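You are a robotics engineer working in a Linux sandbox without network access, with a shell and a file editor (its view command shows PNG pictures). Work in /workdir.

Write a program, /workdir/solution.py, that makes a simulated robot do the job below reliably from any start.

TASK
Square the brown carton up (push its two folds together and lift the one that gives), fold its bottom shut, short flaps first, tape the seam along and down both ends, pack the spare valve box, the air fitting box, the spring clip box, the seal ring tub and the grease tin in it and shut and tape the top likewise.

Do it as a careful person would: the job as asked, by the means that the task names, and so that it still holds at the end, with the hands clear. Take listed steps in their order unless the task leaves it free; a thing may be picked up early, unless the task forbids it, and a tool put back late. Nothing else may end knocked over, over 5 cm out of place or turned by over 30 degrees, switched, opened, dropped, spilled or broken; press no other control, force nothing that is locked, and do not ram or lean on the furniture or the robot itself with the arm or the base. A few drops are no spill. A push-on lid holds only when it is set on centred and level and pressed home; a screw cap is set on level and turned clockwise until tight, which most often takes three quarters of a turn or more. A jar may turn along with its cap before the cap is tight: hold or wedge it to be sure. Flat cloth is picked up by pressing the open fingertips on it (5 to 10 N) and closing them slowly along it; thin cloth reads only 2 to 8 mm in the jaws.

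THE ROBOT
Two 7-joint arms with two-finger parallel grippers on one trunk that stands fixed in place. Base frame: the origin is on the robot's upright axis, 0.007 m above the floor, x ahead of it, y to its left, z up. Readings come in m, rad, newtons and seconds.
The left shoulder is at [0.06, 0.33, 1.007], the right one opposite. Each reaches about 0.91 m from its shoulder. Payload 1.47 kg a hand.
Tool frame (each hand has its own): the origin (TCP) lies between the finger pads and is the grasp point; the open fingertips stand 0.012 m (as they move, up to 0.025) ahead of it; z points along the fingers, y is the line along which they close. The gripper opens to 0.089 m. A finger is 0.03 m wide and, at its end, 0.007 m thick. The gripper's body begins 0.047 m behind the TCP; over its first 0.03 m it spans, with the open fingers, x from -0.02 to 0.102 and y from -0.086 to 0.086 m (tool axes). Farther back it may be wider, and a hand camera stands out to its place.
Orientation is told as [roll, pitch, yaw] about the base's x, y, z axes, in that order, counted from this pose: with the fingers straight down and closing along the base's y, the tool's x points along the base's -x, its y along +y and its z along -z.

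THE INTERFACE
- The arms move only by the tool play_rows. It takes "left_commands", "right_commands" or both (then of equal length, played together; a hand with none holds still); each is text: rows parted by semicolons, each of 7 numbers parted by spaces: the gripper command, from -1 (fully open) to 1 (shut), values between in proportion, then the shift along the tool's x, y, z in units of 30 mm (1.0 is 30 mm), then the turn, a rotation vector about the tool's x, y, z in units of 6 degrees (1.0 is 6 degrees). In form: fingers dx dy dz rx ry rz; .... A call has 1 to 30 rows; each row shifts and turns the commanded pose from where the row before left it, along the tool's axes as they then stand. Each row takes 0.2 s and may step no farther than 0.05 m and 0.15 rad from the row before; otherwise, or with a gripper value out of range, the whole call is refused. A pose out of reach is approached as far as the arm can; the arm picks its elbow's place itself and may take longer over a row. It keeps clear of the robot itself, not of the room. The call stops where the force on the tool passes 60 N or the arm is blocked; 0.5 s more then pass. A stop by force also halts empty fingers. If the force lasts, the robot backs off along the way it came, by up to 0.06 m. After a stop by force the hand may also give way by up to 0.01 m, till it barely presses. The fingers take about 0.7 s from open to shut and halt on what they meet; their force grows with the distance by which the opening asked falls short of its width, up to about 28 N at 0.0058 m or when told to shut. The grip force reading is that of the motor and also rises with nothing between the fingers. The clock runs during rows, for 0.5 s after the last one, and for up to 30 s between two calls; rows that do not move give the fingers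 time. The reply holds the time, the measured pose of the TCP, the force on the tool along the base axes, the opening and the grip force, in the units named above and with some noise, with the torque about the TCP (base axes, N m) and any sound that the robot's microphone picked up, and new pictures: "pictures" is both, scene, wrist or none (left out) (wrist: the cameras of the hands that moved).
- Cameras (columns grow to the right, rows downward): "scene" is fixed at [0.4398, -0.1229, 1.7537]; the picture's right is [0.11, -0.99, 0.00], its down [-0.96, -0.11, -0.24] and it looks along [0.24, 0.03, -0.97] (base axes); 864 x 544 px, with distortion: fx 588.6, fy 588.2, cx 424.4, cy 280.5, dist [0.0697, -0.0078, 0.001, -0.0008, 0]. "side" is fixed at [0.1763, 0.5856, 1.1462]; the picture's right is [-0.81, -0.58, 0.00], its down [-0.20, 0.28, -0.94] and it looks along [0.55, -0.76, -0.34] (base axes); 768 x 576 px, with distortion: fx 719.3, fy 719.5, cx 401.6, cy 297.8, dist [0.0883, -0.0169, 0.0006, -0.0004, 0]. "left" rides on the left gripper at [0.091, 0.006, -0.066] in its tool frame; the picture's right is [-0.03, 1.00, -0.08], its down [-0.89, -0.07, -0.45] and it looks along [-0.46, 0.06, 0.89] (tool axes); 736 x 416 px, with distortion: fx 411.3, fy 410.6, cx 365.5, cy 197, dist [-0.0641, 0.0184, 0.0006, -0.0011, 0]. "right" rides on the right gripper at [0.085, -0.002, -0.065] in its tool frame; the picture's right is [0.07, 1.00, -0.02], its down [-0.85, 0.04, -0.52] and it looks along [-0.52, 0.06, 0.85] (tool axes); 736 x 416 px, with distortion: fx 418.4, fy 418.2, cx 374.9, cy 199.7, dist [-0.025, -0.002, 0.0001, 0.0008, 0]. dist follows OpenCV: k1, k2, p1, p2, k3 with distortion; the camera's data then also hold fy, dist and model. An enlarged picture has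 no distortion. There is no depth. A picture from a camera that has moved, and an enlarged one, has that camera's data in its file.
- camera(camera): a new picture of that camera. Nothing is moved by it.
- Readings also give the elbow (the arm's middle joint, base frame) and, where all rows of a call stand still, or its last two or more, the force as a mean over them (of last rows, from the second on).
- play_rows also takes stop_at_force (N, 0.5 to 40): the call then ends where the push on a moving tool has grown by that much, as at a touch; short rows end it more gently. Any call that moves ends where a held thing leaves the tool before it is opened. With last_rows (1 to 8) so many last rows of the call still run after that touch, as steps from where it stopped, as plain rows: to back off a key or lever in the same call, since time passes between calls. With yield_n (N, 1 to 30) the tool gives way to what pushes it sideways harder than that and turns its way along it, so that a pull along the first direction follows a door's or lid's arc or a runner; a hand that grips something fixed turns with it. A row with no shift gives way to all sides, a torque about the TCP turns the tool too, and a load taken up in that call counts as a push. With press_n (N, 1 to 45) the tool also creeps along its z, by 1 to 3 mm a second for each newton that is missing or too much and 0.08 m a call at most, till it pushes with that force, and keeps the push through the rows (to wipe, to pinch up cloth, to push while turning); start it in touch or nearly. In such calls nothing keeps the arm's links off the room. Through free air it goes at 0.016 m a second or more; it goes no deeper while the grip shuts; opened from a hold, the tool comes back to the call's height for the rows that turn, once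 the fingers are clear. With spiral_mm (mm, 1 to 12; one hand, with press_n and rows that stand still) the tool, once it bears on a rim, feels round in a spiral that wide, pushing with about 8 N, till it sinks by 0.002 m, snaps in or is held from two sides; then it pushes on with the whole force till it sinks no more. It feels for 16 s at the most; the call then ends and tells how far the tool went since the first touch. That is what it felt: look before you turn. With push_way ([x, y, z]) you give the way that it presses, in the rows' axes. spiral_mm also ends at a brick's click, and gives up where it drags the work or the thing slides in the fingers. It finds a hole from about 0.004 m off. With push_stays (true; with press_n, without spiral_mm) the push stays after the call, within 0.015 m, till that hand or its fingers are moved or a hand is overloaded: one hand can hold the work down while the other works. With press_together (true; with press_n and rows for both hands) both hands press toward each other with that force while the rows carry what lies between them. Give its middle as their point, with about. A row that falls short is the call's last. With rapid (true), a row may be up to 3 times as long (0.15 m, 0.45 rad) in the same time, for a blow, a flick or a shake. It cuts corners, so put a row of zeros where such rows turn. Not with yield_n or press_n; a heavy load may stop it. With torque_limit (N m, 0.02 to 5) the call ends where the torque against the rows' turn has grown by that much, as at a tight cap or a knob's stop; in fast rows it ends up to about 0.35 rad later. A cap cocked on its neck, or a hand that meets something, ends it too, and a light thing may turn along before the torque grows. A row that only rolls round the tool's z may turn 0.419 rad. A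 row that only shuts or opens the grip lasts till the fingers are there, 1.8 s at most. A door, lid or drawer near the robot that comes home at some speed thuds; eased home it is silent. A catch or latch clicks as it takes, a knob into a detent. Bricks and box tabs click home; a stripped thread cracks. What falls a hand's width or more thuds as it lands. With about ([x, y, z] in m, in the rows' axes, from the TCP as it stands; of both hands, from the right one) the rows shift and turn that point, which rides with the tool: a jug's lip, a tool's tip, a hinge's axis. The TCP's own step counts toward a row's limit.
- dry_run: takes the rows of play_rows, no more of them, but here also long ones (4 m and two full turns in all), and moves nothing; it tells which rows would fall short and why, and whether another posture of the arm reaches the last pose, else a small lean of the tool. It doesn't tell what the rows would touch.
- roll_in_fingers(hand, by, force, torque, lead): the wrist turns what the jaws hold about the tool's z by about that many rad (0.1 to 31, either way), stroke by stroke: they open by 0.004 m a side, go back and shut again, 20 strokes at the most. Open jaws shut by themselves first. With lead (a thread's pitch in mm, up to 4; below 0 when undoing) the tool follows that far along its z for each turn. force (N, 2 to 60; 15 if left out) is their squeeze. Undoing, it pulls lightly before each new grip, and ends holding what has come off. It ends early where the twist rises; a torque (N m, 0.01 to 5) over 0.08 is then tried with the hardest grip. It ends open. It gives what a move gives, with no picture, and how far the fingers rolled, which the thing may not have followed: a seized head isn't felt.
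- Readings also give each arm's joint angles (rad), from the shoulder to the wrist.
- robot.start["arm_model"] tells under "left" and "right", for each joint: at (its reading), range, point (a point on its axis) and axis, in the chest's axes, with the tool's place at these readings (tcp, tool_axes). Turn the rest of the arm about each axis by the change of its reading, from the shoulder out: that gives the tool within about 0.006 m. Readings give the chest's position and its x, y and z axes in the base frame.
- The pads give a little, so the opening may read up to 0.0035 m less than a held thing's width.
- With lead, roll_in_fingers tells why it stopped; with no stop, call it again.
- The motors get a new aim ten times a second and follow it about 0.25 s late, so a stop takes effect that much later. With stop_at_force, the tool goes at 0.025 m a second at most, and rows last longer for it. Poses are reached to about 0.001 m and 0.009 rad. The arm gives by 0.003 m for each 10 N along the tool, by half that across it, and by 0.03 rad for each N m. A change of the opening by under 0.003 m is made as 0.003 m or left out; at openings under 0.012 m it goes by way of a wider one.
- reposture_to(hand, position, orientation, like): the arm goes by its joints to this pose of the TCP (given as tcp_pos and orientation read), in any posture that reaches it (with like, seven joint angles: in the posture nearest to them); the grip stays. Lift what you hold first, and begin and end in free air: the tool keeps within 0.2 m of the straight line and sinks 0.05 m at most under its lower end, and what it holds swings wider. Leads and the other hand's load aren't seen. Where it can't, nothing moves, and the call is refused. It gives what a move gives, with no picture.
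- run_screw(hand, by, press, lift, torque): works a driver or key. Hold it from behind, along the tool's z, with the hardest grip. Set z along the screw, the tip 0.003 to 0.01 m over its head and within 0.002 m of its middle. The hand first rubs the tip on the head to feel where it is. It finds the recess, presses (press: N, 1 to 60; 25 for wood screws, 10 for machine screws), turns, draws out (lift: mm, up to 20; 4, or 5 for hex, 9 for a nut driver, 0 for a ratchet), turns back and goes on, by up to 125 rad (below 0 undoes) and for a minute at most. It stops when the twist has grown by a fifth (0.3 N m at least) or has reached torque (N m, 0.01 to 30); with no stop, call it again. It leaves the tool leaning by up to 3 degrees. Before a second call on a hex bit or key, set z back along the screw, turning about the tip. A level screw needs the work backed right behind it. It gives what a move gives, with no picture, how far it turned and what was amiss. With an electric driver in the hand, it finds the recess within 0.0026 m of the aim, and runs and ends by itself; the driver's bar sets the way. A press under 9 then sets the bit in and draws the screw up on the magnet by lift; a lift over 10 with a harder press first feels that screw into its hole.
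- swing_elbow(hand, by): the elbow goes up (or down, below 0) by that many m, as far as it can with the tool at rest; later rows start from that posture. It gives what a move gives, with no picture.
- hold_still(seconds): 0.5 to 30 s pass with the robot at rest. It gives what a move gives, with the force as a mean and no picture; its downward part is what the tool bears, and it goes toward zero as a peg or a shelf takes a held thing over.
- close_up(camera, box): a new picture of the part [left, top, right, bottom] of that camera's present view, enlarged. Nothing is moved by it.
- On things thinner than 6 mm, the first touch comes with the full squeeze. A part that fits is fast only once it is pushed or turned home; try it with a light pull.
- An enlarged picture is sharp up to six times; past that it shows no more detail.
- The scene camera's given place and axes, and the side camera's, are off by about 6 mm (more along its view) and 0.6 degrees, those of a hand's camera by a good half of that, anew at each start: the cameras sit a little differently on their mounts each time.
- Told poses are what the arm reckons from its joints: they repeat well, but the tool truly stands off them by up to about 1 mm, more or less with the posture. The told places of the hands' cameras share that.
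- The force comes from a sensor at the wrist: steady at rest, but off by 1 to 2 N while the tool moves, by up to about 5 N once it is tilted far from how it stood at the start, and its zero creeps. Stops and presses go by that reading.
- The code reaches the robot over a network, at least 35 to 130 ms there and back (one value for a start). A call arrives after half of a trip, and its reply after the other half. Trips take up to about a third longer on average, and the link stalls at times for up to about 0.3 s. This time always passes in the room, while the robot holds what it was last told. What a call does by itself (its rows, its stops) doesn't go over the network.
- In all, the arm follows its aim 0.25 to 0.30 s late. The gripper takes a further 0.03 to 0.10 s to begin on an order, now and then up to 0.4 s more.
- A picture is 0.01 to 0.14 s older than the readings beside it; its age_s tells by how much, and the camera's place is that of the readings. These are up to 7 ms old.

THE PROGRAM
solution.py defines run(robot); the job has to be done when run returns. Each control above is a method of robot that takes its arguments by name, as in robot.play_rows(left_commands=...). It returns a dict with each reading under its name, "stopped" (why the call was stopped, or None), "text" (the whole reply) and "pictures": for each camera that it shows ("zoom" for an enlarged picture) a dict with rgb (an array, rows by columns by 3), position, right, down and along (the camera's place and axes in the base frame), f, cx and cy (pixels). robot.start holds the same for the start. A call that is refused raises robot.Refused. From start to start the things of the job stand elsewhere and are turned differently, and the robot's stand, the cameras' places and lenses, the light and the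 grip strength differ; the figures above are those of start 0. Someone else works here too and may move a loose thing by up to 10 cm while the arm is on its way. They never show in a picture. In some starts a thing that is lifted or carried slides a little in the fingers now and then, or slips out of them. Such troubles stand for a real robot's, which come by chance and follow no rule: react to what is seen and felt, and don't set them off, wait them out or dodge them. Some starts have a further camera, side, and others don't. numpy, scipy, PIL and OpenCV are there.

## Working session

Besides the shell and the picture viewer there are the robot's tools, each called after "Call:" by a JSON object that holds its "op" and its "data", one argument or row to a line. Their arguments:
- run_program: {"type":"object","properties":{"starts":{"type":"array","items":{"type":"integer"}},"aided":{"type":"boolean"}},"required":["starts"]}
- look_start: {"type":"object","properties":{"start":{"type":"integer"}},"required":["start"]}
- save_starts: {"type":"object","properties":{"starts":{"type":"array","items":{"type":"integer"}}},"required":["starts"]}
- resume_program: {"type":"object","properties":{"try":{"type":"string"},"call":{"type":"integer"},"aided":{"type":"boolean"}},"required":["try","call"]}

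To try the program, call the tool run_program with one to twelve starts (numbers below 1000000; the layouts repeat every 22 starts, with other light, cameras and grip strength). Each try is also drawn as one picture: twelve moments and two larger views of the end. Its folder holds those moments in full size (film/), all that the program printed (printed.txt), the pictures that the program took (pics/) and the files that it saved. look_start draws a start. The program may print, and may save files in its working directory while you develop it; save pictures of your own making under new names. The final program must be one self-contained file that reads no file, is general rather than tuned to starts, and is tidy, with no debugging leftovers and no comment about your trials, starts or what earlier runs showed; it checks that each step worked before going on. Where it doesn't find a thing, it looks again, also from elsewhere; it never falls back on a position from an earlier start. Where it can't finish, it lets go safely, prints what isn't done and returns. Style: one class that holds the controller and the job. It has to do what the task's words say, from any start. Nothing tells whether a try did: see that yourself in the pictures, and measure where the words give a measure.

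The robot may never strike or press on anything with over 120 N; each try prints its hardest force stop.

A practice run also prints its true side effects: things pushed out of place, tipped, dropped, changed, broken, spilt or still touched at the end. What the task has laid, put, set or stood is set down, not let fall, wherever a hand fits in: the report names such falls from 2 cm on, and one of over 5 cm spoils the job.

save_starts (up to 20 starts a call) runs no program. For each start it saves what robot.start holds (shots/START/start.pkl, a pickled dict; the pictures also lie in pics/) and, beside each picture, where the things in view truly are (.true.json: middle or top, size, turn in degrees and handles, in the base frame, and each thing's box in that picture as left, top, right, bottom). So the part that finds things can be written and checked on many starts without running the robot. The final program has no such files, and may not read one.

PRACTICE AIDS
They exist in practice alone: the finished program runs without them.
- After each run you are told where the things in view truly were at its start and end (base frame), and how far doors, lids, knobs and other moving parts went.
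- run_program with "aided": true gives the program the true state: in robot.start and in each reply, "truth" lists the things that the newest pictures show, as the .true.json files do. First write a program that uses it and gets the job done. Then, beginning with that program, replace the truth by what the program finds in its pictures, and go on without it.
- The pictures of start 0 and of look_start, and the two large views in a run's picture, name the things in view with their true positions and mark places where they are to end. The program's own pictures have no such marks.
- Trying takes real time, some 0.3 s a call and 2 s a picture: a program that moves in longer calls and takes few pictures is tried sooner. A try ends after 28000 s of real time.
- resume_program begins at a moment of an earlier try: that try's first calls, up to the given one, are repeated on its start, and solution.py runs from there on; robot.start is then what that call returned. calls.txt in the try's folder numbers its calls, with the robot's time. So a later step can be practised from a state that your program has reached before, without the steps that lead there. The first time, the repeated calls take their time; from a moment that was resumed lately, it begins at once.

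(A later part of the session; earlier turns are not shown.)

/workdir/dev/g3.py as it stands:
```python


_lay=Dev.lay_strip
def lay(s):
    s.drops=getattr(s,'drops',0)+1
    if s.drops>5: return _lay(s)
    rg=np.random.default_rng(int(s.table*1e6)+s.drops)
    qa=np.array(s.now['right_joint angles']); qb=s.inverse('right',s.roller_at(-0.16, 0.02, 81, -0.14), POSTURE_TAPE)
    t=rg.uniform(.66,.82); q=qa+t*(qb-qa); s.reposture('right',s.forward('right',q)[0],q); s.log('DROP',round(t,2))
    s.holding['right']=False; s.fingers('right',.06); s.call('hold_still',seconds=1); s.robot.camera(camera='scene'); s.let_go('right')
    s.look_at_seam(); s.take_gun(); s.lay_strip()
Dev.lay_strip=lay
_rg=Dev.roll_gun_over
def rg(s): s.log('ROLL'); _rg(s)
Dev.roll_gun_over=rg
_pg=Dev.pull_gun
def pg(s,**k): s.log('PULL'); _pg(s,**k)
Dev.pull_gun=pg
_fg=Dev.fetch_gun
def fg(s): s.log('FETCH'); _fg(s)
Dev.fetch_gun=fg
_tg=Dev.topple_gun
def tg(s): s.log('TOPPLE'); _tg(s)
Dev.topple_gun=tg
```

```bash
cd /workdir && sed -n 1,470p src/d_job.py
```

```text
    # ------------------------------------------------------------------------------------------ clearing the table

    def get_bearings(self):
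        """Finds the table and what is on it, and picks the spot to work on."""
        for hand in HANDS:
            self.rest(hand)
        self.calibrate("right")
        pictures = self.calibrate("left")
        self.find_edges(pictures)
        self.look_at_sleeve()
        self.rest("right")
        self.look_for_items()
        self.feel_table()
        self.find_edges(pictures)
        self.look_for_gun()
        self.gun_home = self.gun
        normal, distance = self.edges[0]
        x = max(0.615, (distance + 0.07 * normal[1]) / normal[0] + 0.133)
        y = min(-0.05, 0.33 - np.sqrt(max(0.7 ** 2 - (x - 0.06) ** 2, 0)))
        self.spot = np.array([x, y, self.table])
        self.brink = (distance + 0.085) * normal + 0.56 * np.cross(normal, Z)

    def feel_table(self):
        """Finds the table's height by touching it where it is bare."""
        things = [*self.items.values(), self.flat_carton()]
        free = max((point for point in self.table_points(0.05) if self.within_reach("left", (point, tool(0, 8)))),
                   key=lambda point: min(distance_to(thing, point)[0] for thing in things))
        self.travel("left", touching(free + 0.12 * Z, Z, tool(self.bearing("left", free), 15)))
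        self.opening["left"] = 0
        self.shift("left", -0.09 * Z, speed=0.08)
        if not self.shift("left", -0.07 * Z, stop_at_force=3):
            raise RuntimeError("the table was not felt")
        position, rotation = self.pose("left")
        self.table = (position + rotation @ [-0.0135, 0, TIP[2] - 0.002])[2] - 0.0025
        self.shift("left", 0.1 * Z)

    def table_points(self, margin):
        """A grid over the left part of the table."""
        points = np.array([(x, y, self.table) for x in np.arange(0.46, 0.9, 0.015) for y in np.arange(-0.1, 0.5, 0.015)])
        return points[self.inside_table(points) > margin]

    def inside_table(self, points):
        return np.min([points @ normal - distance for normal, distance in self.edges], axis=0)

    def flat_carton(self):
        return block(self.at(-HALF_WIDTH, 0, 0), self.heading, (0.42, 0.275, 0.013))

    def standing_carton(self):
        return block(self.spot, ASKEW, (0.26, 0.19, 0.2))

    def others(self, name):
        return [item for other, item in self.items.items() if other != name]

    def grip_pose(self, item, heading, pitch, lead=0):
        point = item["foot"] + lead * level(heading) + (item["size"][2] - 0.008) * Z
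        return placed(point, tool(heading, pitch), np.array([0, 0, 0.012]))

    def room_for_hand(self, pose, item, obstacles):
        points = hand_points(pose, item["size"][1] + 0.016)
        return min([distance_to(thing, points).min() for thing in obstacles], default=1)

    def plan_grip(self, item, obstacles, pitches, lead=0, least_room=0.002):
        """The heading and pitch from which the left hand takes an item best, or None."""
        bearing = self.bearing("left", item["foot"])
        headings = bearing + np.arange(-90, 91, 15) if item["round"] else item["heading"] + np.array([0, 180])
        choices = []
        for heading, pitch in itertools.product(headings, pitches):
            pose = self.grip_pose(item, heading, pitch, lead)
            aside = abs(wrap(heading - bearing))
            if aside < 125 and self.within_reach("left", pose) and self.within_reach("left", shifted(pose, 0.1 * Z)):
                room = self.room_for_hand(pose, item, obstacles)
                if room > least_room:
                    choices.append((min(room, 0.015) - 3e-5 * (aside + abs(pitch)), heading, pitch))
        return max(choices)[1:] if choices else None

    def out_of_the_way(self, item, margin=0):
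        """Whether an item is clear of the room that the carton and the hands at its ends take up."""
        x, y, _ = (outline_of(item) - self.spot).T
        return np.all(y > np.interp(x, [0.08, 0.2], [0.18, 0.14]) + margin)

    def ready_to_pack(self, name, items):
        """Whether an item is out of the carton's way and can be gripped as its slot asks."""
        item, kind = items[name], ITEMS[name]
        obstacles = [self.standing_carton()] + [items[other] for other in items if other != name]
        return self.out_of_the_way(item) and bool(self.plan_grip(item, obstacles, [kind["pitch"]], kind["lead"]))

    def plan_parking(self, name, pitch, obstacles, choosy):
        """A place out of the way for an item, or None; if choosy, one where it is ready to pack and hinders no other."""
        ready = [name] + [other for other in self.items if other != name and self.ready_to_pack(other, self.items)]
        points = self.table_points(0.035)
        points = points[(points[:, 1] > self.spot[1] + 0.18) & (distance_to(self.items[name], points) > 0)
                        & (np.min([distance_to(thing, points) for thing in obstacles], axis=0) > 0.03)]
        ranges = np.linalg.norm((points - self.arms["left"]["points"][0])[:, :2], axis=1)
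        cost = np.abs(ranges - 0.66 - 0.004 * ITEMS[name]["pitch"]) + 0.3 * np.abs(points[:, 1] - 0.28)
        for room, aside in itertools.product((0.012, 0.004), (0, 30, -30, 60, -60, 90)):
            for point in points[np.argsort(cost)]:
                item = dict(self.items[name], foot=point, heading=self.bearing("left", point) + aside)
                outline, pose = outline_of(item), self.grip_pose(item, item["heading"], pitch)
                if not (self.within_reach("left", shifted(pose, 0.1 * Z + 0.008 * X))
                        and self.inside_table(outline).min() > 0.008 + room and self.out_of_the_way(item, 0.008)
                        and min(distance_to(thing, outline).min() for thing in obstacles) > 0.01 + room
                        and self.room_for_hand(pose, item, obstacles) > room):
                    continue
                grown = dict(item, size=np.add(item["size"], (room, room, 0)), foot=point + 0.008 * X)
                if not choosy or all(self.ready_to_pack(other, {**self.items, name: grown}) for other in ready):
                    return item
        return None

    def plan_pull(self, item, obstacles):
        """The nearest place to which an item can be slid and where it can then be gripped, or None."""
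        points, outline = self.table_points(0.07), outline_of(item)
        points = points[np.argsort(np.linalg.norm(points - item["foot"], axis=1))][4:]
        for gap, point in itertools.product((0.012, 0), points):
            path = np.vstack([outline + part * (point - item["foot"]) for part in np.linspace(0.1, 1, 10)])
            beyond = dict(item, foot=point + 0.025 * level(self.bearing("left", point)))
            if (all(distance_to(thing, path).min() > gap for thing in obstacles)
                    and self.plan_grip(dict(item, foot=point), obstacles, (10, 25), least_room=0.01)
                    and self.plan_grip(beyond, [], (10, 25))):
                return point
        return None

    def make_room(self):
        """Puts aside the items that are in the carton's way or too far off to be gripped."""
        for _ in range(12):
            self.look_for_items()
            waiting = [name for name, item in self.items.items()
                       if not (self.out_of_the_way(item) and self.plan_grip(item, [], PITCHES))]
            if not waiting:
                return
            self.rearrange(waiting, self.flat_carton())
        raise RuntimeError("the items could not be put aside")

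    def rearrange(self, names, carton):
        """Parks one of these items. If none can be gripped, it slides one clear, or else clears a lane for that."""
        names = sorted(names, key=lambda name: self.items[name]["foot"][0])
        if any(self.put_aside(name, [carton]) for name in names):
            return
        for name in names:
            point = self.plan_pull(self.items[name], self.others(name) + [carton])
            if point is not None:
                self.pull(name, point)
                return
        for name in names:
            foot, point = self.items[name]["foot"], self.plan_pull(self.items[name], [carton])
            if point is None:
                continue
            lane = block((foot + point) / 2, heading_of(point - foot), (np.linalg.norm(point - foot) + 0.14, 0.14, 0.005))
            gaps = {other: distance_to(lane, outline_of(self.items[other])).min() for other in self.items if other != name}
            if any(self.put_aside(other, [carton, lane]) for other in sorted(gaps, key=gaps.get)):
                return
        raise RuntimeError("these cannot be reached or put aside: " + ", ".join(names))

    def put_aside(self, name, avoid):
        """Moves an item to a parking place; returns whether there is a way to do that."""
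        obstacles = self.others(name) + avoid
        for choosy, room, pitch in itertools.product((True, False), (0.01, 0.002), PITCHES):
            grip = self.plan_grip(self.items[name], obstacles, [pitch], least_room=room)
            parked = grip and self.plan_parking(name, pitch, obstacles, choosy)
            if parked:
                if self.pick(name, *grip):
                    self.park(name, parked, pitch)
                return True
        return False

    def pull(self, name, point):
        """Slides an item to a point, with the nearer hand."""
        foot = self.items[name]["foot"]
        hand = "left" if foot[1] > 0 else "right"
        if self.look_closely(hand, name, self.grip_pose(self.items[name], self.bearing(hand, foot), 45, -0.03)):
            item = self.items[name]
            way = point - item["foot"]
            behind = np.arange(0, 0.07, 0.002)
            to_edge = behind[distance_to(item, item["foot"] - np.outer(behind, unit(way))) < 0.003].max()
            self.drag(hand, self.hooking(hand, item["foot"] + item["size"][2] * Z, to_edge, way), way, press=6)
            self.rest(hand)
            self.look_for_items()

    def pick(self, name, heading, pitch, lead=0):
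        """Lifts an item with the left hand, unless it is no longer where it was; returns whether it did."""
        if not self.look_closely("left", name, self.grip_pose(self.items[name], heading, pitch)):
            return False
        item = self.items[name]
        if not item["round"]:
            heading += wrap(2 * (item["heading"] - heading)) / 2
        pose = self.grip_pose(item, heading, pitch, lead)
        self.opening["left"] = max(item["size"][1:]) + 0.016
        self.move(left=[shifted(pose, 0.055 * Z), shifted(pose, 0.032 * Z)], speed=0.12)
        if self.move(left=pose, stop_at_force=5):
            raise RuntimeError(f"the fingers do not get round the {name}")
        self.grip(item)
        self.move(left=shifted(pose, 0.07 * Z), speed=0.12)
        return True

    def grip(self, item):
        """Closes the left fingers on an item; on a box no harder than it takes, since its card would crush.

        A box may lie on either of its long faces, so its larger width is tried first.
        """
        widths = [item["size"][1]] if item["round"] else sorted(item["size"][1:], reverse=True)
        for width, squeeze in itertools.product(widths, [0.01] if item["round"] else (0.0026, 0.0038, 0.005, 0.0062)):
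            self.fingers("left", width - squeeze)
            if self.now["left_finger_force"] > 5.5:
                self.holding["left"] = True
                item["size"][1:] = self.now["left_opening"] + 0.001, item["size"][1:].sum() - width
                return
            self.fingers("left", width + 0.004)
        raise RuntimeError("an item was not felt between the fingers")

    def set_down(self, item, pose, dodge):
        """Lowers the held item to a pose and lets go; if it meets something on the way, it dodges by a vector."""
        for dodges in range(3):
            if dodges:
                self.shift("left", 0.006 * Z, dodge, speed=0.04)
            self.move(left=shifted(pose, dodges * dodge - 0.008 * Z), stop_at_force=3)
            if self.pose("left")[0][2] - pose[0][2] < 0.014:
                break
        self.holding["left"] = False
        self.fingers("left", item["size"][1] + 0.007)

    def park(self, name, parked, pitch):
        parked["size"] = self.items[name]["size"]
        pose = self.grip_pose(parked, parked["heading"], pitch)
        self.move(left=[self.halfway(shifted(pose, 0.07 * Z)), shifted(pose, 0.07 * Z), shifted(pose, 0.03 * Z)])
        self.set_down(parked, pose, -0.025 * Y)
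        self.shift("left", 0.1 * Z)
        self.items[name] = parked

    def halfway(self, pose):
        """A pose halfway to another, by which the left hand turns the way that its wrist allows."""
        position, rotation = self.aim["left"]
        bearing = self.bearing("left", position)
        here, there = (wrap(heading_of(axes[:, 0]) - bearing) for axes in (rotation, pose[1]))
        return (position + pose[0]) / 2, turn(Z, (there - here) / 2) @ rotation

    # --------------------------------------------------------------------------------------------- squaring it up

    def at(self, along, across, height):
        """A point by the carton: along its length toward the left, across it away from the robot, over the table."""
        return self.foot + along * level(self.heading) + across * level(self.heading - 90) + height * Z

    def square_up(self):
        for _ in range(9):
            angle = self.look_at_sleeve()
            if angle > 81:
                return
            if angle > 14:
                self.set_creases()
            else:
                self.open_sleeve()
        raise RuntimeError("the carton does not stay square")

    def at_folds(self, angle, force, across=(0, 0)):
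        """The poses in which the hands push on the sleeve's two folds with a force, while it is open by an angle."""
        edge, give, climb = np.array([-0.015, 0, 0.0215]), force / STIFFNESS, np.interp(angle, [55, 90], [0, 0.06])
        left = self.at(HALF_LENGTH + 0.002 - give - climb * cos(angle), across[0], 0.001 + climb * sin(angle))
        right = self.at(give - HALF_LENGTH - 0.003 - 2 * HALF_WIDTH * cos(angle), across[1],
                        2 * HALF_WIDTH * sin(angle) - 0.005 - angle / 15000)
        return (placed(left, tool(self.heading, -np.clip(angle - 60, 0, 35)), edge),
                placed(right, tool(self.heading - 180), edge))

    def room_by_gun(self, pose, opening):
        """How far the right hand keeps from the gun in a pose."""
        origin, axes = self.gun
        points = np.vstack([hand_points(pose, opening), hand_points(pose, 0.4 * opening)])
        parts = [block(origin + axes @ [x, y, 0], heading_of(axes[:, 0]), (length, width, 0.04), length == width)
                 for x, y, length, width in GUN_PARTS]
        return min(distance_to(part, points).min() for part in parts)

    def plan_clasp(self):
        """How far off its middle each hand reaches its fold of the flat carton and keeps clear of the gun, or None."""
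        choices = []
        for across in itertools.product((0, -0.04, 0.04, -0.07, 0.07, -0.1, 0.1), repeat=2):
            poses = self.at_folds(2, -16, across)
            room = self.room_by_gun(poses[1], 0.055)
            if np.ptp(across) < 0.15 and room > 0.003 and all(map(self.within_reach, HANDS, poses)):
                choices.append((min(room, 0.009) - 0.001 * (np.abs(across).sum() + 2 * np.ptp(across)), across))
        return max(choices)[1] if choices else None

    def nudge_sleeve(self):
        """Slides the flat carton away from the gun: by its right fold if the shut fingers fit in, else by its face."""
        fold = -HALF_LENGTH - 2 * HALF_WIDTH
        places = [(fold - 0.015, across) for across in sorted(np.linspace(-0.12, 0.12, 13), key=abs)]
        choices = [*itertools.product((0.012, 0.003), places), (0, (fold + 0.12, 0))]
        for (room, place), pitch in itertools.product(choices, (0, 15, 30, 45)):
            pose = touching(self.at(*place, 0.002), Z, tool(self.heading - 90, pitch))
            if self.within_reach("right", shifted(pose, 0.09 * Z)) and self.room_by_gun(pose, 0) > room:
                self.drag("right", pose, 0.045 * level(self.heading), opening=0)
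                return
        raise RuntimeError("the flat carton cannot be reached")

    def open_sleeve(self):
        """Slides the flat carton to the spot; if it has the folds by their middle, it pushes them and lifts the right one."""
        self.look_for_gun()
        across = self.plan_clasp()
        if across is None:
            self.nudge_sleeve()
            return
        beside = self.at_folds(2, -16, across)
        for hand, pose in zip(HANDS[::-1], beside[::-1]):
            self.travel(hand, shifted(pose, 0.09 * Z - 0.02 * X))
            self.opening[hand] = 0.055
        self.move_pairs([[shifted(pose, height * Z) for pose in beside] for height in (0.08, 0.065)], speed=0.1)
        if not self.move_pairs([[shifted(pose, 0.002 * Z) for pose in beside]], stop_at_force=4):
            self.move_pairs([self.at_folds(2, force, across) for force in (-8, 7)], speed=0.025)
            self.foot, self.heading = self.spot, ACROSS
            self.move_pairs([self.at_folds(2, 7, across)], speed=0.06, spin=10)
            if any(across):
                self.move_pairs([self.at_folds(2, -10, across)], speed=0.05)
            else:
                self.move_pairs([self.at_folds(2, 24)], speed=0.025)
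                arc = [(5, 24), (10, 18), (20, 10), (30, 6), (45, 4), (60, 3), (75, 2), (90, 1), (100, 1)]
                self.move_pairs([self.at_folds(*step) for step in arc], speed=0.045)
                self.move_pairs([self.at_folds(angle, -4) for angle in (85, 70, 55, 40)] + [self.at_folds(25, -25)], speed=0.1)
        self.move(**{hand: shifted(self.aim[hand], 0.15 * Z + side * 0.03 * level(self.heading) - 0.02 * X)
                     for hand, side in zip(HANDS, (1, -1))})

    def set_creases(self):
        """Pins the half open carton by a flap and folds it well past square, so that it springs back to square."""
        away, edge = level(self.heading - 90), np.array([-0.015, 0, 0.0215])
        pin = placed(self.at(-0.02, -0.121, 0), tool(self.heading - 180, 0, 55))
        self.travel("left", shifted(pin, 0.11 * Z - 0.09 * away), POSTURE_PIN)
        self.opening.update(left=0, right=0.055)
        self.move(left=[shifted(pin, 0.018 * Z - 0.03 * away), shifted(pin, 0.018 * Z)], speed=0.1)
        self.move(left=shifted(pin, -0.003 * Z), speed=0.03)

        def on_fold(angle, gap=0.003):
            point = self.at(-HALF_LENGTH - gap - 2 * HALF_WIDTH * cos(angle), 0, 2 * HALF_WIDTH * sin(angle) - 0.012)
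            return placed(point, tool(self.heading - 180, -20), edge)

        def on_wall(angle, gap=BOARD):
            point = self.at(-HALF_LENGTH - 0.158 * cos(angle) - gap * sin(angle), 0,
                            BOARD + 0.158 * sin(angle) - gap * cos(angle))
            return placed(point, tool(self.heading - 180, -np.clip(110 - angle, 0, 20)), edge)

        self.travel("right", shifted(on_fold(16, 0.02), 0.15 * Z))
        self.move(right=on_fold(16, 0.02))
        self.move(right=[on_fold(angle) for angle in (20, 35, 50, 70, 85)]
                  + [on_wall(angle) for angle in (95, 105, 120, 135)], speed=0.07)
        self.call("hold_still", seconds=14)
        self.move(right=[on_wall(angle, 0.008) for angle in (120, 100, 80, 65)], speed=0.08)
        self.shift("right", 0.12 * Z)
        self.shift("left", 0.022 * Z, -0.06 * away, 0.2 * Z + 0.15 * Y)

    # ------------------------------------------------------------------------------------------ turning it about

    def clasp(self, point, heading, pitch, inward, gap):
        """The poses of both hands with their fingertips a gap away from the carton's end walls."""
        return [touching(point + side * (HALF_LENGTH + BOARD + gap) * level(heading), side * level(heading),
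                         tool(heading - 90, pitch) @ turn(X, -side * inward)) for side in (1, -1)]

    def tip_over(self, *rests):
        """Tips the carton away from the robot between both hands, a quarter turn for each rest that is given."""
        def hands(foot, heading, height, tipped, gap):
            offset = turn(level(heading), tipped) @ (0.03 * Z - 0.03 * level(heading - 90))
            return self.clasp(foot + height * Z + offset, heading, 75 - tipped, 65, gap)

        for hand, pose in zip(HANDS, hands(self.foot, self.heading, 0.21, 0, 0.06)):
            self.travel(hand, pose, POSTURE_TIP[hand])
            self.opening[hand] = 0
        for middle in rests:
            here = (self.foot, self.heading)
            self.move_pairs([hands(*here, 0.19, 0, 0.05), hands(*here, self.middle, 0, 0.04)], speed=0.1)
            before = self.force("left") - self.force("right")
            self.move_pairs([hands(*here, self.middle, 0, -0.007)], speed=0.05)
            if (self.force("left") - self.force("right") - before) @ level(self.heading) < 5:
                raise RuntimeError("the carton was not felt between the hands")
            self.move_pairs([hands(self.foot + part * (self.spot - self.foot),
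                                   self.heading + part * (ACROSS - self.heading), 0.19, 90 * part, -0.007)
                             for part in np.linspace(0, 1, 7)] + [hands(self.spot, ACROSS, middle + 0.012, 90, -0.007)],
                            speed=0.15, spin=35)
            self.foot, self.heading, self.middle = self.spot, ACROSS, middle
            self.move_pairs([hands(self.spot, ACROSS, middle - 0.002, 90, -0.007)], speed=0.03)
            self.move_pairs([hands(self.spot, ACROSS, middle, 90, 0.03)], speed=0.06)
            self.move_pairs([hands(self.spot, ACROSS, 0.21, tipped, 0.06) for tipped in (90, 45, 0)])
        self.move_pairs([hands(self.spot, ACROSS, 0.3, 0, 0.08)])

    def turn_askew(self):
        """Turns the open carton on the spot, by its near long flap."""
        def pinch(part):
            heading = self.heading + part * (ASKEW - self.heading)
            point = self.foot + part * (self.spot - self.foot) - (HALF_WIDTH + BOARD / 2) * level(heading - 90)
            return point + (self.middle + HALF_HEIGHT + 0.07) * Z, tool(heading - 180)

        for _ in range(4):
            self.look_at_carton(shut=False)
            if np.linalg.norm(self.foot - self.spot) < 0.02 and abs(self.heading - ASKEW) < 5:
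                return
            self.travel("right", shifted(pinch(0), 0.09 * Z))
            self.fingers("right", 0.06)
            self.move(right=pinch(0), speed=0.1)
            self.fingers("right", 0)
            lag = 0.045 * level(ASKEW) * (self.middle == ON_FLAPS)  # with no bottom yet, its far wall trails
            self.move(right=[shifted(pinch(part), part * lag) for part in np.linspace(0, 1, 7)] + [pinch(1)],
                      speed=0.05, spin=30)
            self.fingers("right", 0.04)
            self.shift("right", 0.09 * Z)
            self.foot, self.heading = self.spot, ASKEW
        raise RuntimeError("the carton could not be turned")

    def turn_shut(self, goal):
        """Turns the carton on the spot to a heading, between both hands, once its flaps are folded."""
        def hands(part, gap, lift=0):
            heading = self.heading + part * (goal - self.heading)
            point = self.foot + part * (self.spot - self.foot) - 0.02 * level(heading - 90)
            return self.clasp(point + (self.middle + HALF_HEIGHT - 0.012 + lift) * Z, heading, 40, 0, gap)

        if np.linalg.norm(self.foot - self.spot) < 0.03 and abs(self.heading - goal) < 8:
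            return
        for hand, pose in zip(HANDS[::-1], hands(0, 0.022, 0.07)[::-1]):
            self.travel(hand, pose)
            self.opening[hand] = 0
        self.move_pairs([hands(0, 0.022, 0.04), hands(0, 0.022), hands(0, -0.001)], speed=0.04)
        self.move_pairs([hands(part, -0.001) for part in np.linspace(0, 1, 11)], speed=0.1, spin=25)
        self.move_pairs([hands(1, 0.025)], speed=0.05)
        self.move_pairs([hands(1, 0.06, 0.1)])
        self.foot, self.heading = self.spot, goal
        self.look_at_carton(shut=True)

    def stand_bottom_up(self):
        if self.middle == ON_SIDE:
            self.square_up()
            self.tip_over(ON_FLAPS)
        self.turn_askew()

    def stand_upright(self):
        if self.middle == ON_FLAPS:
            self.look_at_carton(shut=True)
            self.turn_shut(ACROSS)
            self.tip_over(ON_SIDE, ON_BOTTOM)
        elif self.middle == ON_SIDE:
            self.look_at_sleeve()
            self.tip_over(ON_BOTTOM)
        self.turn_askew()

    # ------------------------------------------------------------------------------------------ folding the flaps

    def on_short_flap(self, end, angle, radius, across):
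        """A point on the outside of the near (1) or far (-1) short flap, and the normal there."""
        out = end * level(self.heading)
        normal = cos(angle) * out + sin(angle) * Z
        hinge = self.at(end * (HALF_LENGTH + BOARD / 2), across, self.middle + HALF_HEIGHT - SHORT_DROP)
        return hinge + radius * (cos(angle) * Z - sin(angle) * out) + BOARD / 2 * normal, normal

    def on_long_flap(self, hand, angle, inset=None, gap=0):
        """The pose of a hand on its long flap: on the edge, firmly enough to lead it by friction, or inset from it."""
        if hand == "left":
            side, along, rotation = 1, 0.07, tool(self.heading - 90, 0, -20)
        else:
            side, along, rotation = -1, -0.03, tool(self.heading + 90, -22)
        radius = FLAP - (inset or np.interp(angle, [0, 30, 60, 90], [0.0095, 0.0055, 0.0025, 0.0005]))
        across = HALF_WIDTH + BOARD / 2 + (BOARD / 2 + gap) * cos(angle) - radius * sin(angle)
        height = self.middle + HALF_HEIGHT + radius * cos(angle) + (BOARD / 2 + gap) * sin(angle)
        return placed(self.at(along, side * across, height), rotation)

    def fold_shut(self):
        """Folds the four flaps that stand up. It ends with the left hand pressing on the seam."""
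        def near_flap(angle, gap=0):
            point, normal = self.on_short_flap(1, angle, np.interp(angle, [20, 55], [0.068, 0.045]), -0.027)
            return touching(point + gap * normal, normal, tool(self.heading - 180, 50))

        def far_flap(angle, gap=0):
            point, normal = self.on_short_flap(-1, angle, np.interp(angle, [0, 90], [0.062, 0.076]), -0.036)
            rotation = tool(self.heading + 90, -12, np.interp(angle, [0, 48], [18, 0]))
            return placed(point + gap * normal, rotation, np.array([0.0135, -0.046, 0.012]))

        # Both short flaps go down together; the open right hand then spans the gap and holds the two.
        self.travel("right", shifted(far_flap(0, 0.024), 0.08 * Z))
        self.fingers("right", OPEN)
        self.travel("left", shifted(near_flap(0, 0.016), 0.07 * Z))
```

```bash
cd /workdir && sed -n 471,900p src/d_job.py; cat src/e_run.py
```

```text
        self.fingers("left", 0)
        self.move(left=near_flap(0, 0.016), right=far_flap(0, 0.024), speed=0.1)
        angles = [(0, 0), (15, 15), (32, 28), (50, 38), (68, 48), (85, 60), (100, 75), (100, 90)]
        self.move_pairs([(near_flap(near), far_flap(far)) for near, far in angles]
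                        + [(near_flap(100), far_flap(90, -0.011))], speed=0.05)
        self.shift("left", 0.03 * Z + 0.02 * level(self.heading), 0.12 * Z + 0.04 * level(self.heading))

        # Half folded, the left long flap keeps the short ones down, and the right hand is free for its own.
        self.move(left=shifted(self.on_long_flap("left", 0), 0.04 * Z))
        self.move(left=[self.on_long_flap("left", angle) for angle in (0, 5, 15, 30, 40, 50)], speed=0.045)
        self.shift("right", -0.12 * self.aim["right"][1][:, 2], speed=0.12)
        self.opening["right"] = 0
        self.move(right=shifted(self.on_long_flap("right", 0), 0.03 * Z), speed=0.05)
        self.move(right=[self.on_long_flap("right", angle) for angle in (0, 5, 15, 30, 45, 60, 75, 84, 70, 55)],
                  speed=0.045)
        self.close_seam()

    def shut_long_flaps(self):
        """Shuts the long flaps anew, which have been folded before."""
        for hand in HANDS[::-1]:
            self.travel(hand, shifted(self.on_long_flap(hand, 10, 0.01, 0.01), 0.05 * Z))
            self.opening[hand] = 0
            self.move(**{hand: [self.on_long_flap(hand, angle, 0.01, 0.005) for angle in (10, 30, 50)]}, speed=0.06)
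        self.close_seam()

    def close_seam(self):
        """Shuts the right long flap by its face, which leaves the seam free for the left hand and its flap."""
        self.move(right=[self.on_long_flap("right", *step) for step in
                         ((48, 0.028, 0.006), (62, 0.03, 0.002), (76, 0.032), (90, 0.032))], speed=0.045)
        if self.move(left=[self.on_long_flap("left", angle) for angle in (60, 75, 90)], stop_at_force=18):
            raise RuntimeError("a long flap jammed")
        self.shift("left", -0.007 * Z, speed=0.04)
        self.shift("right", 0.03 * Z, 0.1 * Z + 0.1 * level(self.heading + 90))
        self.hold_seam()

    def hold_seam(self):
        """Makes the left hand press firmly on the shut flaps; a stop of either arm takes that pressure off."""
        for _ in range(4):
            self.shift("left", (self.force("left")[2] - 20) / STIFFNESS * Z, speed=0.04)
            offset = self.pose("left")[0] - self.on_long_flap("left", 90)[0]
            if self.force("left")[2] > 16 or offset[2] < -0.007:
                break
        self.seam_held = -0.007 < offset[2] < 0.008 and np.linalg.norm(offset) < 0.032
        if not self.seam_held:
            raise RuntimeError("the flaps are not held shut")

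    # ---------------------------------------------------------------------------------------------------- taping

    def holding_gun(self, gun):
        """The pose of the right hand that gives the gun a pose."""
        position, rotation = self.gun_in_hand
        return gun[0] + gun[1] @ position, gun[1] @ rotation

    def roller_at(self, along, height, slope, across=0):
        """The pose that puts the roller at a point by the seam, with the handle rising at a slope along it."""
        back = cos(slope) * level(self.heading) + sin(slope) * Z
        side = level(self.heading + 90)
        point = self.at(along, across, self.middle + HALF_HEIGHT + BOARD / 2 + height)
        return self.holding_gun((point, np.column_stack([-back, np.cross(back, side), side])))

    def carrying_pose(self):
        return np.array([0.6, -0.5, self.table + 0.27]), tool(-20, 40)

    def take_gun(self):
        """Takes up the gun by its handle, after bringing it to lie so that this can be done."""
        self.gun_in_hand = grip_on_gun()
        for _ in range(10):
            self.look_for_gun()
            remedy = self.remedy_for_gun()
            if remedy:
                remedy()
                if self.seam_held:
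                    self.hold_seam()
                    self.look_at_seam()
            elif self.look_closely_at_gun():
                grip = self.holding_gun(self.gun)
                if self.grip_handle(grip):
                    self.gun_as_gripped = self.find_gun_in_hand(self.picture("right", open_hand=False))
                    if self.gun_as_gripped is not None:
                        self.holding["right"] = True
                        self.shift("right", 0.06 * Z, speed=0.05)
                        self.move(right=[shifted(grip, 0.12 * Z - 0.05 * X), self.carrying_pose()])
                        return
                self.leave_handle()
        raise RuntimeError("the tape gun could not be taken up")

    def remedy_for_gun(self):
        """What has to be done next so that the gun can be taken up as it lies, or None."""
        origin, axes = self.gun
        end, hub_up = origin + axes @ GUN_END, axes[2, 2]
        if hub_up < -0.5 and self.inside_table(end) < -0.03 and abs(heading_of(axes[:, 0]) + 8) < 15:
            return self.roll_gun_over
        if (hub_up < 0.5 or axes[:, 0] @ level(self.bearing("right", origin + axes @ GUN_GRIP)) < -0.25
                or np.any(distance_to(self.standing_carton(), [origin, end]) < (0.07, 0.13))):
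            return self.fetch_gun
        if not self.within_reach("right", shifted(self.holding_gun(self.gun), 0.05 * Z)):
            return self.pull_gun
        return None

    def grip_handle(self, pose):
        """Lowers the right fingers round the gun's handle and shuts them; returns whether they have it."""
        self.opening["right"] = 0.05
        self.move(right=shifted(pose, 0.045 * Z), speed=0.1)
        self.move(right=pose, stop_at_force=4)
        if np.linalg.norm(self.pose("right")[0] - pose[0]) > 0.005:
            return False
        self.fingers("right", 0)
        return self.has_hold("right")

    def leave_handle(self):
        self.holding["right"] = False
        self.fingers("right", 0.05)
        self.shift("right", 0.05 * Z, 0.08 * Z - 0.04 * X)

    def measure_gun_in_hand(self):
        slip = self.find_gun_in_hand(self.picture("right", open_hand=False))
        if slip is None:
            raise RuntimeError("the tape gun sits askew in the fingers")
        self.gun_in_hand = grip_on_gun(*(slip - self.gun_as_gripped))

    def pull_gun(self):
        """Slides the gun nearer: by its handle if it lies crosswise, which turns it too, or else by its roll."""
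        origin, axes = self.gun
        outward = level(self.bearing("right", origin + axes @ GUN_HUB))
        crosswise = outward @ axes[:, 1]
        if abs(crosswise) > 0.5:
            top, to_edge = [-0.215, GUN_GRIP[1], 0.012], 0.014
            way = -0.06 * unit(outward + np.sign(crosswise) * axes[:, 1])
        else:
            top, to_edge, way = GUN_HUB, ROLL_RADIUS, -0.07 * outward
        self.drag("right", self.hooking("right", origin + axes @ top, to_edge, way), way)

    def drag_gun(self):
        """Slides a fallen gun by its roll toward the free part of the table; sideways if it stands on edge."""
        origin, axes = self.gun
        top, to_edge = origin + axes @ (GUN_HUB * [1, 1, axes[2, 2]]), ROLL_RADIUS
        way = 0.1 * unit((self.brink - 0.1 * Y - top) * [1, 1, 0])
        if abs(axes[2, 2]) < 0.5:
            way, to_edge = 0.15 * np.sign(way @ axes[:, 2]) * axes[:, 2], 0.08
        self.drag("right", self.hooking("right", top, to_edge, way, self.standing_carton()), way)

    def fetch_gun(self):
        """Brings a fallen gun to the table's edge, and its handle toward the robot as far as one grip allows."""
        (origin, axes), carton = self.gun, self.standing_carton()
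        point, middle, heading = origin + axes @ GUN_HANDLE, origin + axes @ GUN_MIDDLE, heading_of(axes[:, 0])
        way, bearing = (self.brink - middle) * [1, 1, 0], self.bearing("right", point)
        aside = wrap(2 * (heading - bearing)) / 2
        for pitch in (0, 20, GUN_PITCH):
            grip = point, tool(bearing + aside, pitch)
            room = distance_to(carton, hand_points(grip, OPEN)).min()
            if room > 0.01 and self.within_reach("right", shifted(grip, 0.1 * Z)):
                break
        else:
            self.drag_gun()
            return
        twist = np.clip(aside + wrap(heading_of(self.edges[0][0]) - 8 - heading), pitch - 130, 130 - pitch) - aside
        turns = [turn(Z, angle) for angle in np.linspace(0, twist, 6)]
        if abs(axes[2, 2]) < 0.5:  # it stands on edge, and is tilted till it comes to lie
            way += 0.05 * X
            tilt = np.sign(level(heading + 90) @ level(bearing))
            turns = [turn(level(heading), tilt * angle) for angle in (0, 25, 50)]
        poses = [grip, shifted(grip, way * [0.3, 0.5, 0])]
        poses += [(middle + way + rotation @ (point - middle), rotation @ grip[1]) for rotation in turns]
        self.travel("right", shifted(grip, 0.1 * Z))
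        if self.grip_handle(grip):
            self.move(right=[shifted(pose, 0.012 * Z) for pose in poses] + poses[-1:], speed=0.1)
        self.leave_handle()

    def roll_gun_over(self):
        """Rolls over a gun that lies hub down at the table's edge, with the hand in line with its handle."""
        def on_end(lift, roll, pitch=90):
            origin, axes = self.gun
            return origin + axes @ GUN_END + lift * Z, tool(heading_of(axes[:, 0]), pitch) @ turn(Z, -roll)

        self.travel("right", on_end(0.08, 35, 80), POSTURE_ROLL)
        if self.grip_handle(on_end(0, 8)):
            self.move(right=[on_end(0.027 * sin(roll) ** 0.5, roll) for roll in range(20, 181, 20)])
        self.fingers("right", 0.05)
        self.move(right=[shifted(self.aim["right"], 0.045 * Z), on_end(0.12, 90, 60)], speed=0.1)

    def place_for_gun(self):
        """The pose in which the gun was found, or the nearest to it that the arm reaches."""
        home, axes = self.gun_home
        middle = home + axes @ GUN_MIDDLE
        nearer = -level(self.bearing("right", middle))
        choices = itertools.product(np.arange(0, 0.2, 0.01), range(-60, 61, 6))
        for distance, twist in sorted(choices, key=lambda choice: np.hypot((choice[0] / 0.04) ** 2, (choice[1] / 25) ** 2)):
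            rotation = turn(Z, twist) @ axes
            place = middle + distance * nearer - rotation @ GUN_MIDDLE, rotation
            if self.within_reach("right", shifted(self.holding_gun(place), 0.05 * Z)):
                return place
        raise RuntimeError("the tape gun's place is out of reach")

    def put_gun_back(self):
        pose = self.holding_gun(self.place_for_gun())
        self.travel("right", self.carrying_pose())
        self.move(right=[shifted(pose, 0.12 * Z - 0.05 * X), shifted(pose, 0.035 * Z)], speed=0.15)
        self.move(right=shifted(pose, 0.001 * Z), stop_at_force=10)
        self.leave_handle()

    def roll_on_wall(self, end, slope, *heights):
        """Presses the roller on the near (1) or far (-1) wall at height after height; returns the along aimed at."""
        along = end * (HALF_LENGTH + BOARD + ROLLER + 0.012)
        self.move(right=self.roller_at(along, heights[0], slope), speed=0.1)
        self.gun_weight, opening, push = self.force("right"), self.now["right_opening"], 0
        for height in heights:
            for _ in range(8):
                along -= end * np.clip((6.5 - push) * (1 / STIFFNESS + GUN_GIVE * sin(slope) ** 2), -0.004, 0.012)
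                self.roll((along, height, slope))
                push = end * (self.force("right") - self.gun_weight) @ level(self.heading)
                pried = self.now["right_opening"] > opening + 0.0009  # a weak grip passes on no more
                if push > (4.3 if pried else 5.7):
                    break
            else:
                raise RuntimeError("the roller did not bear on the carton's end")
        return along

    def roll_on_seam(self, height, *stops):
        """Rolls from stop to stop, each an along and a slope, and keeps up the push; returns the height aimed at."""
        for along, slope in stops:
            for _ in range(3):
                self.roll((along, height, slope))
                push = np.linalg.norm(self.force("right") - self.gun_weight)
                height += np.clip((push - 8) * (1 / STIFFNESS + GUN_GIVE * cos(slope) ** 2), -0.005, 0.004)
                if push > 5.5:
                    break
            else:
                raise RuntimeError("the roller did not bear on the seam")
        return height

    def roll(self, *way):
        self.move(right=[self.roller_at(*point) for point in way], speed=0.04, spin=20)

    def lay_strip(self):
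        """Lays one strip up the far end, along the seam and down the near end, and cuts it."""
        end = HALF_LENGTH + BOARD
        self.travel("right", self.roller_at(-0.16, 0.02, 81, -0.14), POSTURE_TAPE)
        self.measure_gun_in_hand()
        self.hold_seam()
        self.move(right=[self.roller_at(-0.165, -0.052, 81, -0.1), self.roller_at(-0.165, -0.052, 81)], speed=0.15)
        self.sounds = []
        far = self.roll_on_wall(-1, 81, -0.052)
        self.roll((far, -0.008, 76), (-end - 0.008, 0.003, 74), (-end - 0.004, ROLLER, 73), (-end + 0.006, ROLLER, 73))
        height = self.roll_on_seam(0.007, (-end + 0.014, 73), (-0.075, 73), (-0.025, 73))
        if "rip" not in self.sounds:
            raise RuntimeError("the tape was not heard to unroll")

        # Tape and roller hold the flaps now; the left hand makes way, and then steadies the carton from the side.
        pin = placed(self.at(0, 0.025, self.middle + HALF_HEIGHT), tool(90, -30))
        lifted = shifted(self.aim["left"], 0.06 * Z + 0.01 * level(self.heading))
        self.seam_held = False
        self.move(left=[lifted, shifted(lifted, 0.12 * level(self.heading - 90)), shifted(pin, 0.05 * Z + 0.16 * Y)])
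        self.roll_on_seam(height, (0.02, 66), (0.07, 58), (end - 0.008, 42))
        self.move(left=shifted(pin, 0.025 * Z))
        self.move(left=shifted(pin, -0.012 * Z), speed=0.04)
        self.roll((end, ROLLER, 40), (end + 0.02, ROLLER, 40))
        near = self.roll_on_wall(1, 39, -0.012, -0.033, -0.053)

        # Raising the handle brings the blade to the wall.
        self.sounds = []
        for slope in (44, 48, 51, 54):
            self.roll((near + 0.003, -0.053, slope))
            if "snap" in self.sounds:
                break
        self.move(right=[self.roller_at(0.165, -0.05, 45), self.roller_at(0.165, 0.04, 50), self.roller_at(0.12, 0.1, 50, -0.03)],
                  left=[self.aim["left"], shifted(pin, 0.05 * Z), shifted(pin, 0.1 * Z + 0.15 * Y)], speed=0.13)

    def tape_seam(self):
        """Tapes the seam; once more if the tape is not seen all along."""
        strips = 0
        while self.seam_held or not self.tape_is_laid():
            if strips == 2:
                raise RuntimeError("the tape does not lie all along the seam and down both ends")
            if not self.seam_held:
                self.turn_shut(ASKEW)
                self.shut_long_flaps()
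            self.look_at_seam()
            self.take_gun()
            self.lay_strip()
            self.put_gun_back()
            strips += 1

    def tidy_gun(self):
        """Puts the gun back if it is not where it belongs."""
        self.look_for_gun()
        (origin, axes), (home, home_axes) = self.gun, self.place_for_gun()
        if (np.linalg.norm(origin - home + (axes - home_axes) @ GUN_MIDDLE) > 0.02
                or abs(wrap(heading_of(axes[:, 0]) - heading_of(home_axes[:, 0]))) > 10):
            self.take_gun()
            self.put_gun_back()

    # --------------------------------------------------------------------------------------------------- packing

    def pack(self):
        """Packs the items that are left, while the right hand backs the carton."""
        for name in ITEMS:
            if name not in self.packed:
                self.look_for_items()
                self.pack_item(name)
        self.leave_carton()
        self.look_at_carton(shut=False)

    def pack_item(self, name):
        kind, carton = ITEMS[name], self.standing_carton()
        for _ in range(8):
            grip = self.plan_grip(self.items[name], self.others(name) + [carton], [kind["pitch"]], kind["lead"], 0)
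            if not grip:
                self.leave_carton()
                self.rearrange([name], carton)
                continue
            self.back_up_carton()
            if self.pick(name, *grip, kind["lead"]):
                self.put_in(name)
                return
        raise RuntimeError(f"the {name} could not be packed")

    def backing_pose(self):
        """The pose in which the right fingertips lie against the carton's near long wall."""
        return placed(self.at(0, -HALF_WIDTH - BOARD - 0.001, 0.08), tool(self.heading - 90, 60), np.array([0.0145, 0, 0.012]))

    def backs_carton(self):
        return np.linalg.norm(self.aim["right"][0] - self.backing_pose()[0]) < 0.02

    def back_up_carton(self):
        """Sets the right hand against the carton, so that it cannot be pushed that way."""
        away, pose = level(self.heading - 90), self.backing_pose()
        if not self.backs_carton():
            self.travel("right", shifted(pose, 0.17 * Z - 0.06 * away))
            self.opening["right"] = OPEN
            self.move(right=shifted(pose, -0.03 * away))
        self.move(right=pose, speed=0.04)

    def leave_carton(self):
        if self.backs_carton():
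            self.shift("right", -0.06 * level(self.heading - 90), 0.17 * Z)

    def put_in(self, name):
        """Carries the held item over the flaps, lowers it into the middle of the carton and on into its slot."""
        kind, far = ITEMS[name], self.heading - 180
        item = dict(self.items[name], foot=self.at(*kind["slot"], 2 * BOARD))
        slot = self.grip_pose(item, far + kind["turn"], kind["pitch"], kind["lead"])
        gate = (self.at(0, 0, 0.275), tool(far, 18))
        self.move(left=(self.aim["left"][0] * [0.9, 1, 0] + gate[0][2] * Z, tool(heading_of(self.aim["left"][1][:, 0]), 18)))
        try:
            self.move(left=[self.halfway(gate), gate])
            self.move(left=[shifted(gate, -0.08 * Z), shifted(slot, 0.07 * Z), shifted(slot, 0.055 * Z)], speed=0.1)
            self.set_down(item, slot, 0.011 * level(self.heading - 90))
        finally:  # an item that slips out over the opening is in the carton too
            if not self.holding["left"] and distance_to(self.standing_carton(), self.pose("left")[0] * [1, 1, 0]) < -0.02:
                self.packed.append(name)
                del self.items[name]
        self.shift("left", 0.045 * Z, speed=0.08)
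        if kind["sweep"]:
            self.sweep(item, *kind["sweep"])
        self.move(left=[shifted(slot, 0.07 * Z), shifted(gate, -0.08 * Z), gate], speed=0.12)

    def sweep(self, item, along, pitch):
        """Pushes a box over to the near long wall; the fingers rise as they go, so that they do not wedge it."""
        _, width, height = item["size"]

        def finger(across, lift, roll):
            point = self.at(along, across, height + lift + 0.0155 * sin(pitch))
            return placed(point, tool(self.heading - 180, pitch, roll))

        self.fingers("left", 0)
        start, end = width / 2 + 0.015, width + 0.01 - HALF_WIDTH
        self.move(left=finger(start, 0.022, 11), speed=0.08)
        self.move(left=[finger(start, -0.008, 11), finger(start - 0.008, -0.008, 4), finger(end, -0.002, -8)],
                  stop_at_force=7)
        self.move(left=[finger(end + 0.01, 0.002, -8), finger(0, 0.025, 0)], speed=0.08)

    # --------------------------------------------------------------------------------------------------- the job

    def steps(self):
        """The steps of the job, each with how often it may be begun."""
        return [("find the things", self.get_bearings, 2),
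                ("make room", self.make_room, 6),
                ("square the carton up", self.stand_bottom_up, 4),
                ("fold the bottom shut", self.fold_shut, 1),
                ("tape the bottom", self.tape_seam, 4),
                ("stand it upright", self.stand_upright, 3),
                ("pack the items", self.pack, 8),
                ("fold the top shut", self.fold_shut, 1),
                ("tape the top", self.tape_seam, 4),
                ("put the tape gun back", self.tidy_gun, 3)]

    def persist(self, step, tries):
        """Does a step; where that fails, the hands let go, and it is begun anew."""
        for tried in range(tries):
            try:
                if tried:
                    self.let_go("right")
                    if not self.seam_held:
                        self.let_go("left")
                step()
                return
            except RuntimeError:
                if tried == tries - 1:
                    raise

    def let_go(self, hand):
        """Sets down what a hand holds, and takes the hand up and away."""
        if hand == "left" and self.holding[hand]:
            self.shift(hand, (self.table - self.aim[hand][0][2]) * Z, stop_at_force=3)
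            self.holding[hand] = False
            self.fingers(hand, self.now["left_opening"] + 0.012)
        ways = [shifted(self.aim[hand], rise * Z) for rise in np.arange(0, self.table + 0.34 - self.aim[hand][0][2], 0.02)]
        self.move(**{hand: [pose for pose in ways if self.within_reach(hand, pose)][-1:]}, speed=0.12)
        if self.holding[hand]:
            self.shift(hand, 0.08 * Z - 0.03 * X)
            self.put_gun_back()
        self.rest(hand)

    def do_job(self):
        steps = self.steps()
        for done, (_, step, tries) in enumerate(steps):
            try:
                self.persist(step, tries)
            except (RuntimeError, self.robot.Refused) as error:
                print(f"Stopped: {error}. Not done:", "; ".join(name for name, *_ in steps[done:]))
                break
        for hand in HANDS[::-1]:
            try:
                self.let_go(hand)
            except (RuntimeError, self.robot.Refused) as error:
                print(f"The {hand} hand is not clear: {error}.")


def run(robot):
    CartonPacker(robot).do_job()
```

```bash
cd /workdir && head -n -3 dev/g3.py > /tmp/g3 && mv /tmp/g3 dev/g3.py && tail -3 dev/g3.py && cat dev/ed.py && cat dev/shim.py && cat dev/sum.sh dev/gl.sh
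```

```text
_fg=Dev.fetch_gun
def fg(s): s.log('FETCH'); _fg(s)
Dev.fetch_gun=fg
import glob
def rep(a,b,n=1):
    hit=0
    for f in sorted(glob.glob('/workdir/src/*.py'))+['/workdir/dev/shim.py','/workdir/dev/mock2.py']:
        s=open(f).read()
        if a in s: hit+=s.count(a); open(f,'w').write(s.replace(a,b))
    if hit!=n: print('!!',hit,'hits for',a[:70])
def redef(name,text):
    """replace a method or function by name"""
    import re
    for f in sorted(glob.glob('/workdir/src/*.py')):
        s=open(f).read(); m=re.search(r'^( *)def %s\('%name,s,re.M)
        if m and len(m.group(1))<=4:
            e=re.compile(r'\n\n+(?= {0,%d}\S)'%len(m.group(1))).search(s,m.end())
            end=e.start() if e else len(s.rstrip('\n'))
            new=s[:m.start()]+text.strip('\n')+s[end:] if text.strip() else s[:m.start()].rstrip('\n')+s[end:]
            open(f,'w').write(new); return
    print('!! no def',name)


import sys, pickle, traceback
np.set_printoptions(precision=4,suppress=True,linewidth=200)
J=lambda v,k=1:'['+' '.join('%.*f'%(k,x) for x in v)+']'
class Spy:
    def __init__(s,robot): s.r=robot; s.start=robot.start; s.Refused=robot.Refused; s.n=0; s.seen={}; s.last=robot.start
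    def __getattr__(s,control):
        def go(**k):
            P=s.P
            try: r=getattr(s.r,control)(**k); s.n+=1
            except s.Refused as e: s.n+=1; print(s.n,'REFUSED',str(e)[:250],k.get('like'),file=TRACE); raise
            f=sys._getframe(2); names=[]
            while f and f.f_code.co_name not in('persist','do_job','w'):
                if f.f_code.co_name not in ('move','move_pairs','shift','reposture','picture','<lambda>','pictures_from','<genexpr>','overlook_carton'): names.append('%s:%d'%(f.f_code.co_name,f.f_lineno))
                f=f.f_back
            where='<'.join(names[:3])
            for t in r.get('truth',[]): s.seen[t['name']]=t
            if 'left_tcp_pos' in r: s.last=r
            L=s.last; A=np.array
            hands=[h for h in HANDS if h+'_commands' in k or k.get('hand')==h or (control!='camera' and np.linalg.norm(L[h+'_wrist_force'])>6)]
            notes=' | '.join(l for l in r['text'].split('\n') if l and not l.startswith(('left_','right_','chest','clock')) and 'joints allow' not in l and 'as was asked' not in l)+' TOUCH'*('as was asked' in r['text'])
            print(s.n,'%.0f'%L['clock'],where,*['%s p%s F%s o%.1f/%.0f q%s'%(h[0],J(A(L[h+'_tcp_pos'])*1e3,0),J(L[h+'_wrist_force']),L[h+'_opening']*1e3,L[h+'_finger_force'],J(L[h+'_joint angles'])) for h in hands],notes[:140] if control!='camera' else k['camera'],file=TRACE)
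            if control=='camera':
                p=dict(r['pictures'][k['camera']]); p['rgb']=cv2.imencode('.png',p['rgb'])[1]
                pickle.dump(dict(pic=p,cam=k['camera'],where=where,truth=r.get('truth'),state={k:v for k,v in P.__dict__.items() if k not in ('robot','now','dbg','dbg0')},pose={h:P.pose(h) for h in HANDS}),open('p%04d.pkl'%s.n,'wb'))
            return r
        return go
class Dev(CartonPacker):
    def T(s,n): return next((t for t in s.now.get('truth',[]) if t['name']==n),None)
    def log(s,*a): print(' ',s.robot.n,*a)
    def state(s): return {t['name'].replace('brown carton ','').replace(' flap','').replace(' bottom','B').replace(' top','T'):t['now'] for t in s.now.get('truth',[]) if abs(t.get('now',0))>1}
    def persist(s,step,tries):
        s.k=getattr(s,'k',-1)+1
        if s.k>LAST: return
        print('STEP',s.k,step.__name__,'call',s.robot.n,'t %.0f'%s.now['clock'])
        def w():
            try: return step()
            except Exception as e:
                print('!',s.robot.n,str(e)[:90] if isinstance(e,RuntimeError) else repr(e),'<'.join(['%s:%d'%(f.name,f.lineno) for f in traceback.extract_tb(e.__traceback__) if f.name not in('move','call','w','move_pairs','shift','reposture')][::-1][:3]))
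                for c in ('scene','side'):
                    try: s.robot.camera(camera=c)
                    except Exception: pass
                raise
        super().persist(w,tries)
        if s.k==0: s.log('table %.4f'%s.table,s.spot,[(round(heading_of(n)),round(float(d),3)) for n,d in s.edges])
        if s.k==len(s.steps())-1: print('END',s.robot.n,'t %.0f'%s.now['clock'])
    def find_item(s,p,n):
        r=super().find_item(p,n); t=s.T(n)
        if not r: s.log('no',n)
        elif t and np.linalg.norm(r['foot'][:2]-t['centre'][:2])>.005: s.log('item err',n,J((r['foot'][:2]-t['centre'][:2])*1e3))
        return r
    def find_sleeve(s,*p):
        a=super().find_sleeve(*p); s.log('sleeve',a and '%.1f'%a,J(s.foot[:2]*1e3,0),'%.1f share %.2f'%(s.heading,s.dbg[0]),s.state()); return a
    def find_carton(s,p,shut):
        f,h=s.foot,s.heading; a=super().find_carton(p,shut); t=s.T('brown carton inside')
        s.log('carton',a and '%.1f'%a,'moved',J((s.foot-f)[:2]*1e3),'%.1f share %.2f'%(s.heading-h,s.dbg[0]),*(['err',J((s.foot[:2]-t['top'][:2])*1e3),'%.1f'%(wrap(2*(s.heading-t['yaw']))/2)] if t else [])); return a
    def shows_tape(s,*a):
        r=super().shows_tape(*a); s.log('tape',r,J(s.dbg,2)); return r
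    def find_gun_in_hand(s,p):
        r=super().find_gun_in_hand(p); s.log('inhand',r is not None and J(r*[1e3,1e3,1e3,1])); return r
    def find_gun(s,p):
        r=super().find_gun(p); s.log('gun',r and (J((r[0]+r[1]@GUN_MIDDLE)[:2]*1e3,0),round(heading_of(r[1][:,0])),round(r[1][2,2]))); return r
def run(robot):
    global TRACE
    sys.stdout=open('log.txt','w',buffering=1); TRACE=open('trace.txt','w',buffering=1)
    spy=Spy(robot); spy.P=Dev(spy); spy.P.do_job()
#!/bin/bash
# sum.sh run : one line per start
cd /workdir; date +%d-%H:%M; for d in $(ls -d runs/$1* | sort -V); do echo "== ${d#*start} $(grep STEP $d/log.txt | tail -1 | cut -d' ' -f2) $(grep ^END $d/log.txt)"; grep "^Stopped\|^The \|^!" $d/log.txt | sed 's/Not done.*//' | cut -c1-170; done
#!/bin/bash
# gl.sh RUN: compact gun recovery logs
cd /workdir; for d in runs/$1_*; do echo; echo "== $d"; sed -n '/STEP 4/,$p' $d/log.txt | grep -v "carton \|inhand" | sed "s/^ *//; s/[()',]//g; s/[0-9]* gun //; s/DROP/\nDROP/" | tr '\n' ' ' | sed 's/DROP/\nDROP/g' | cut -c1-420; done
```

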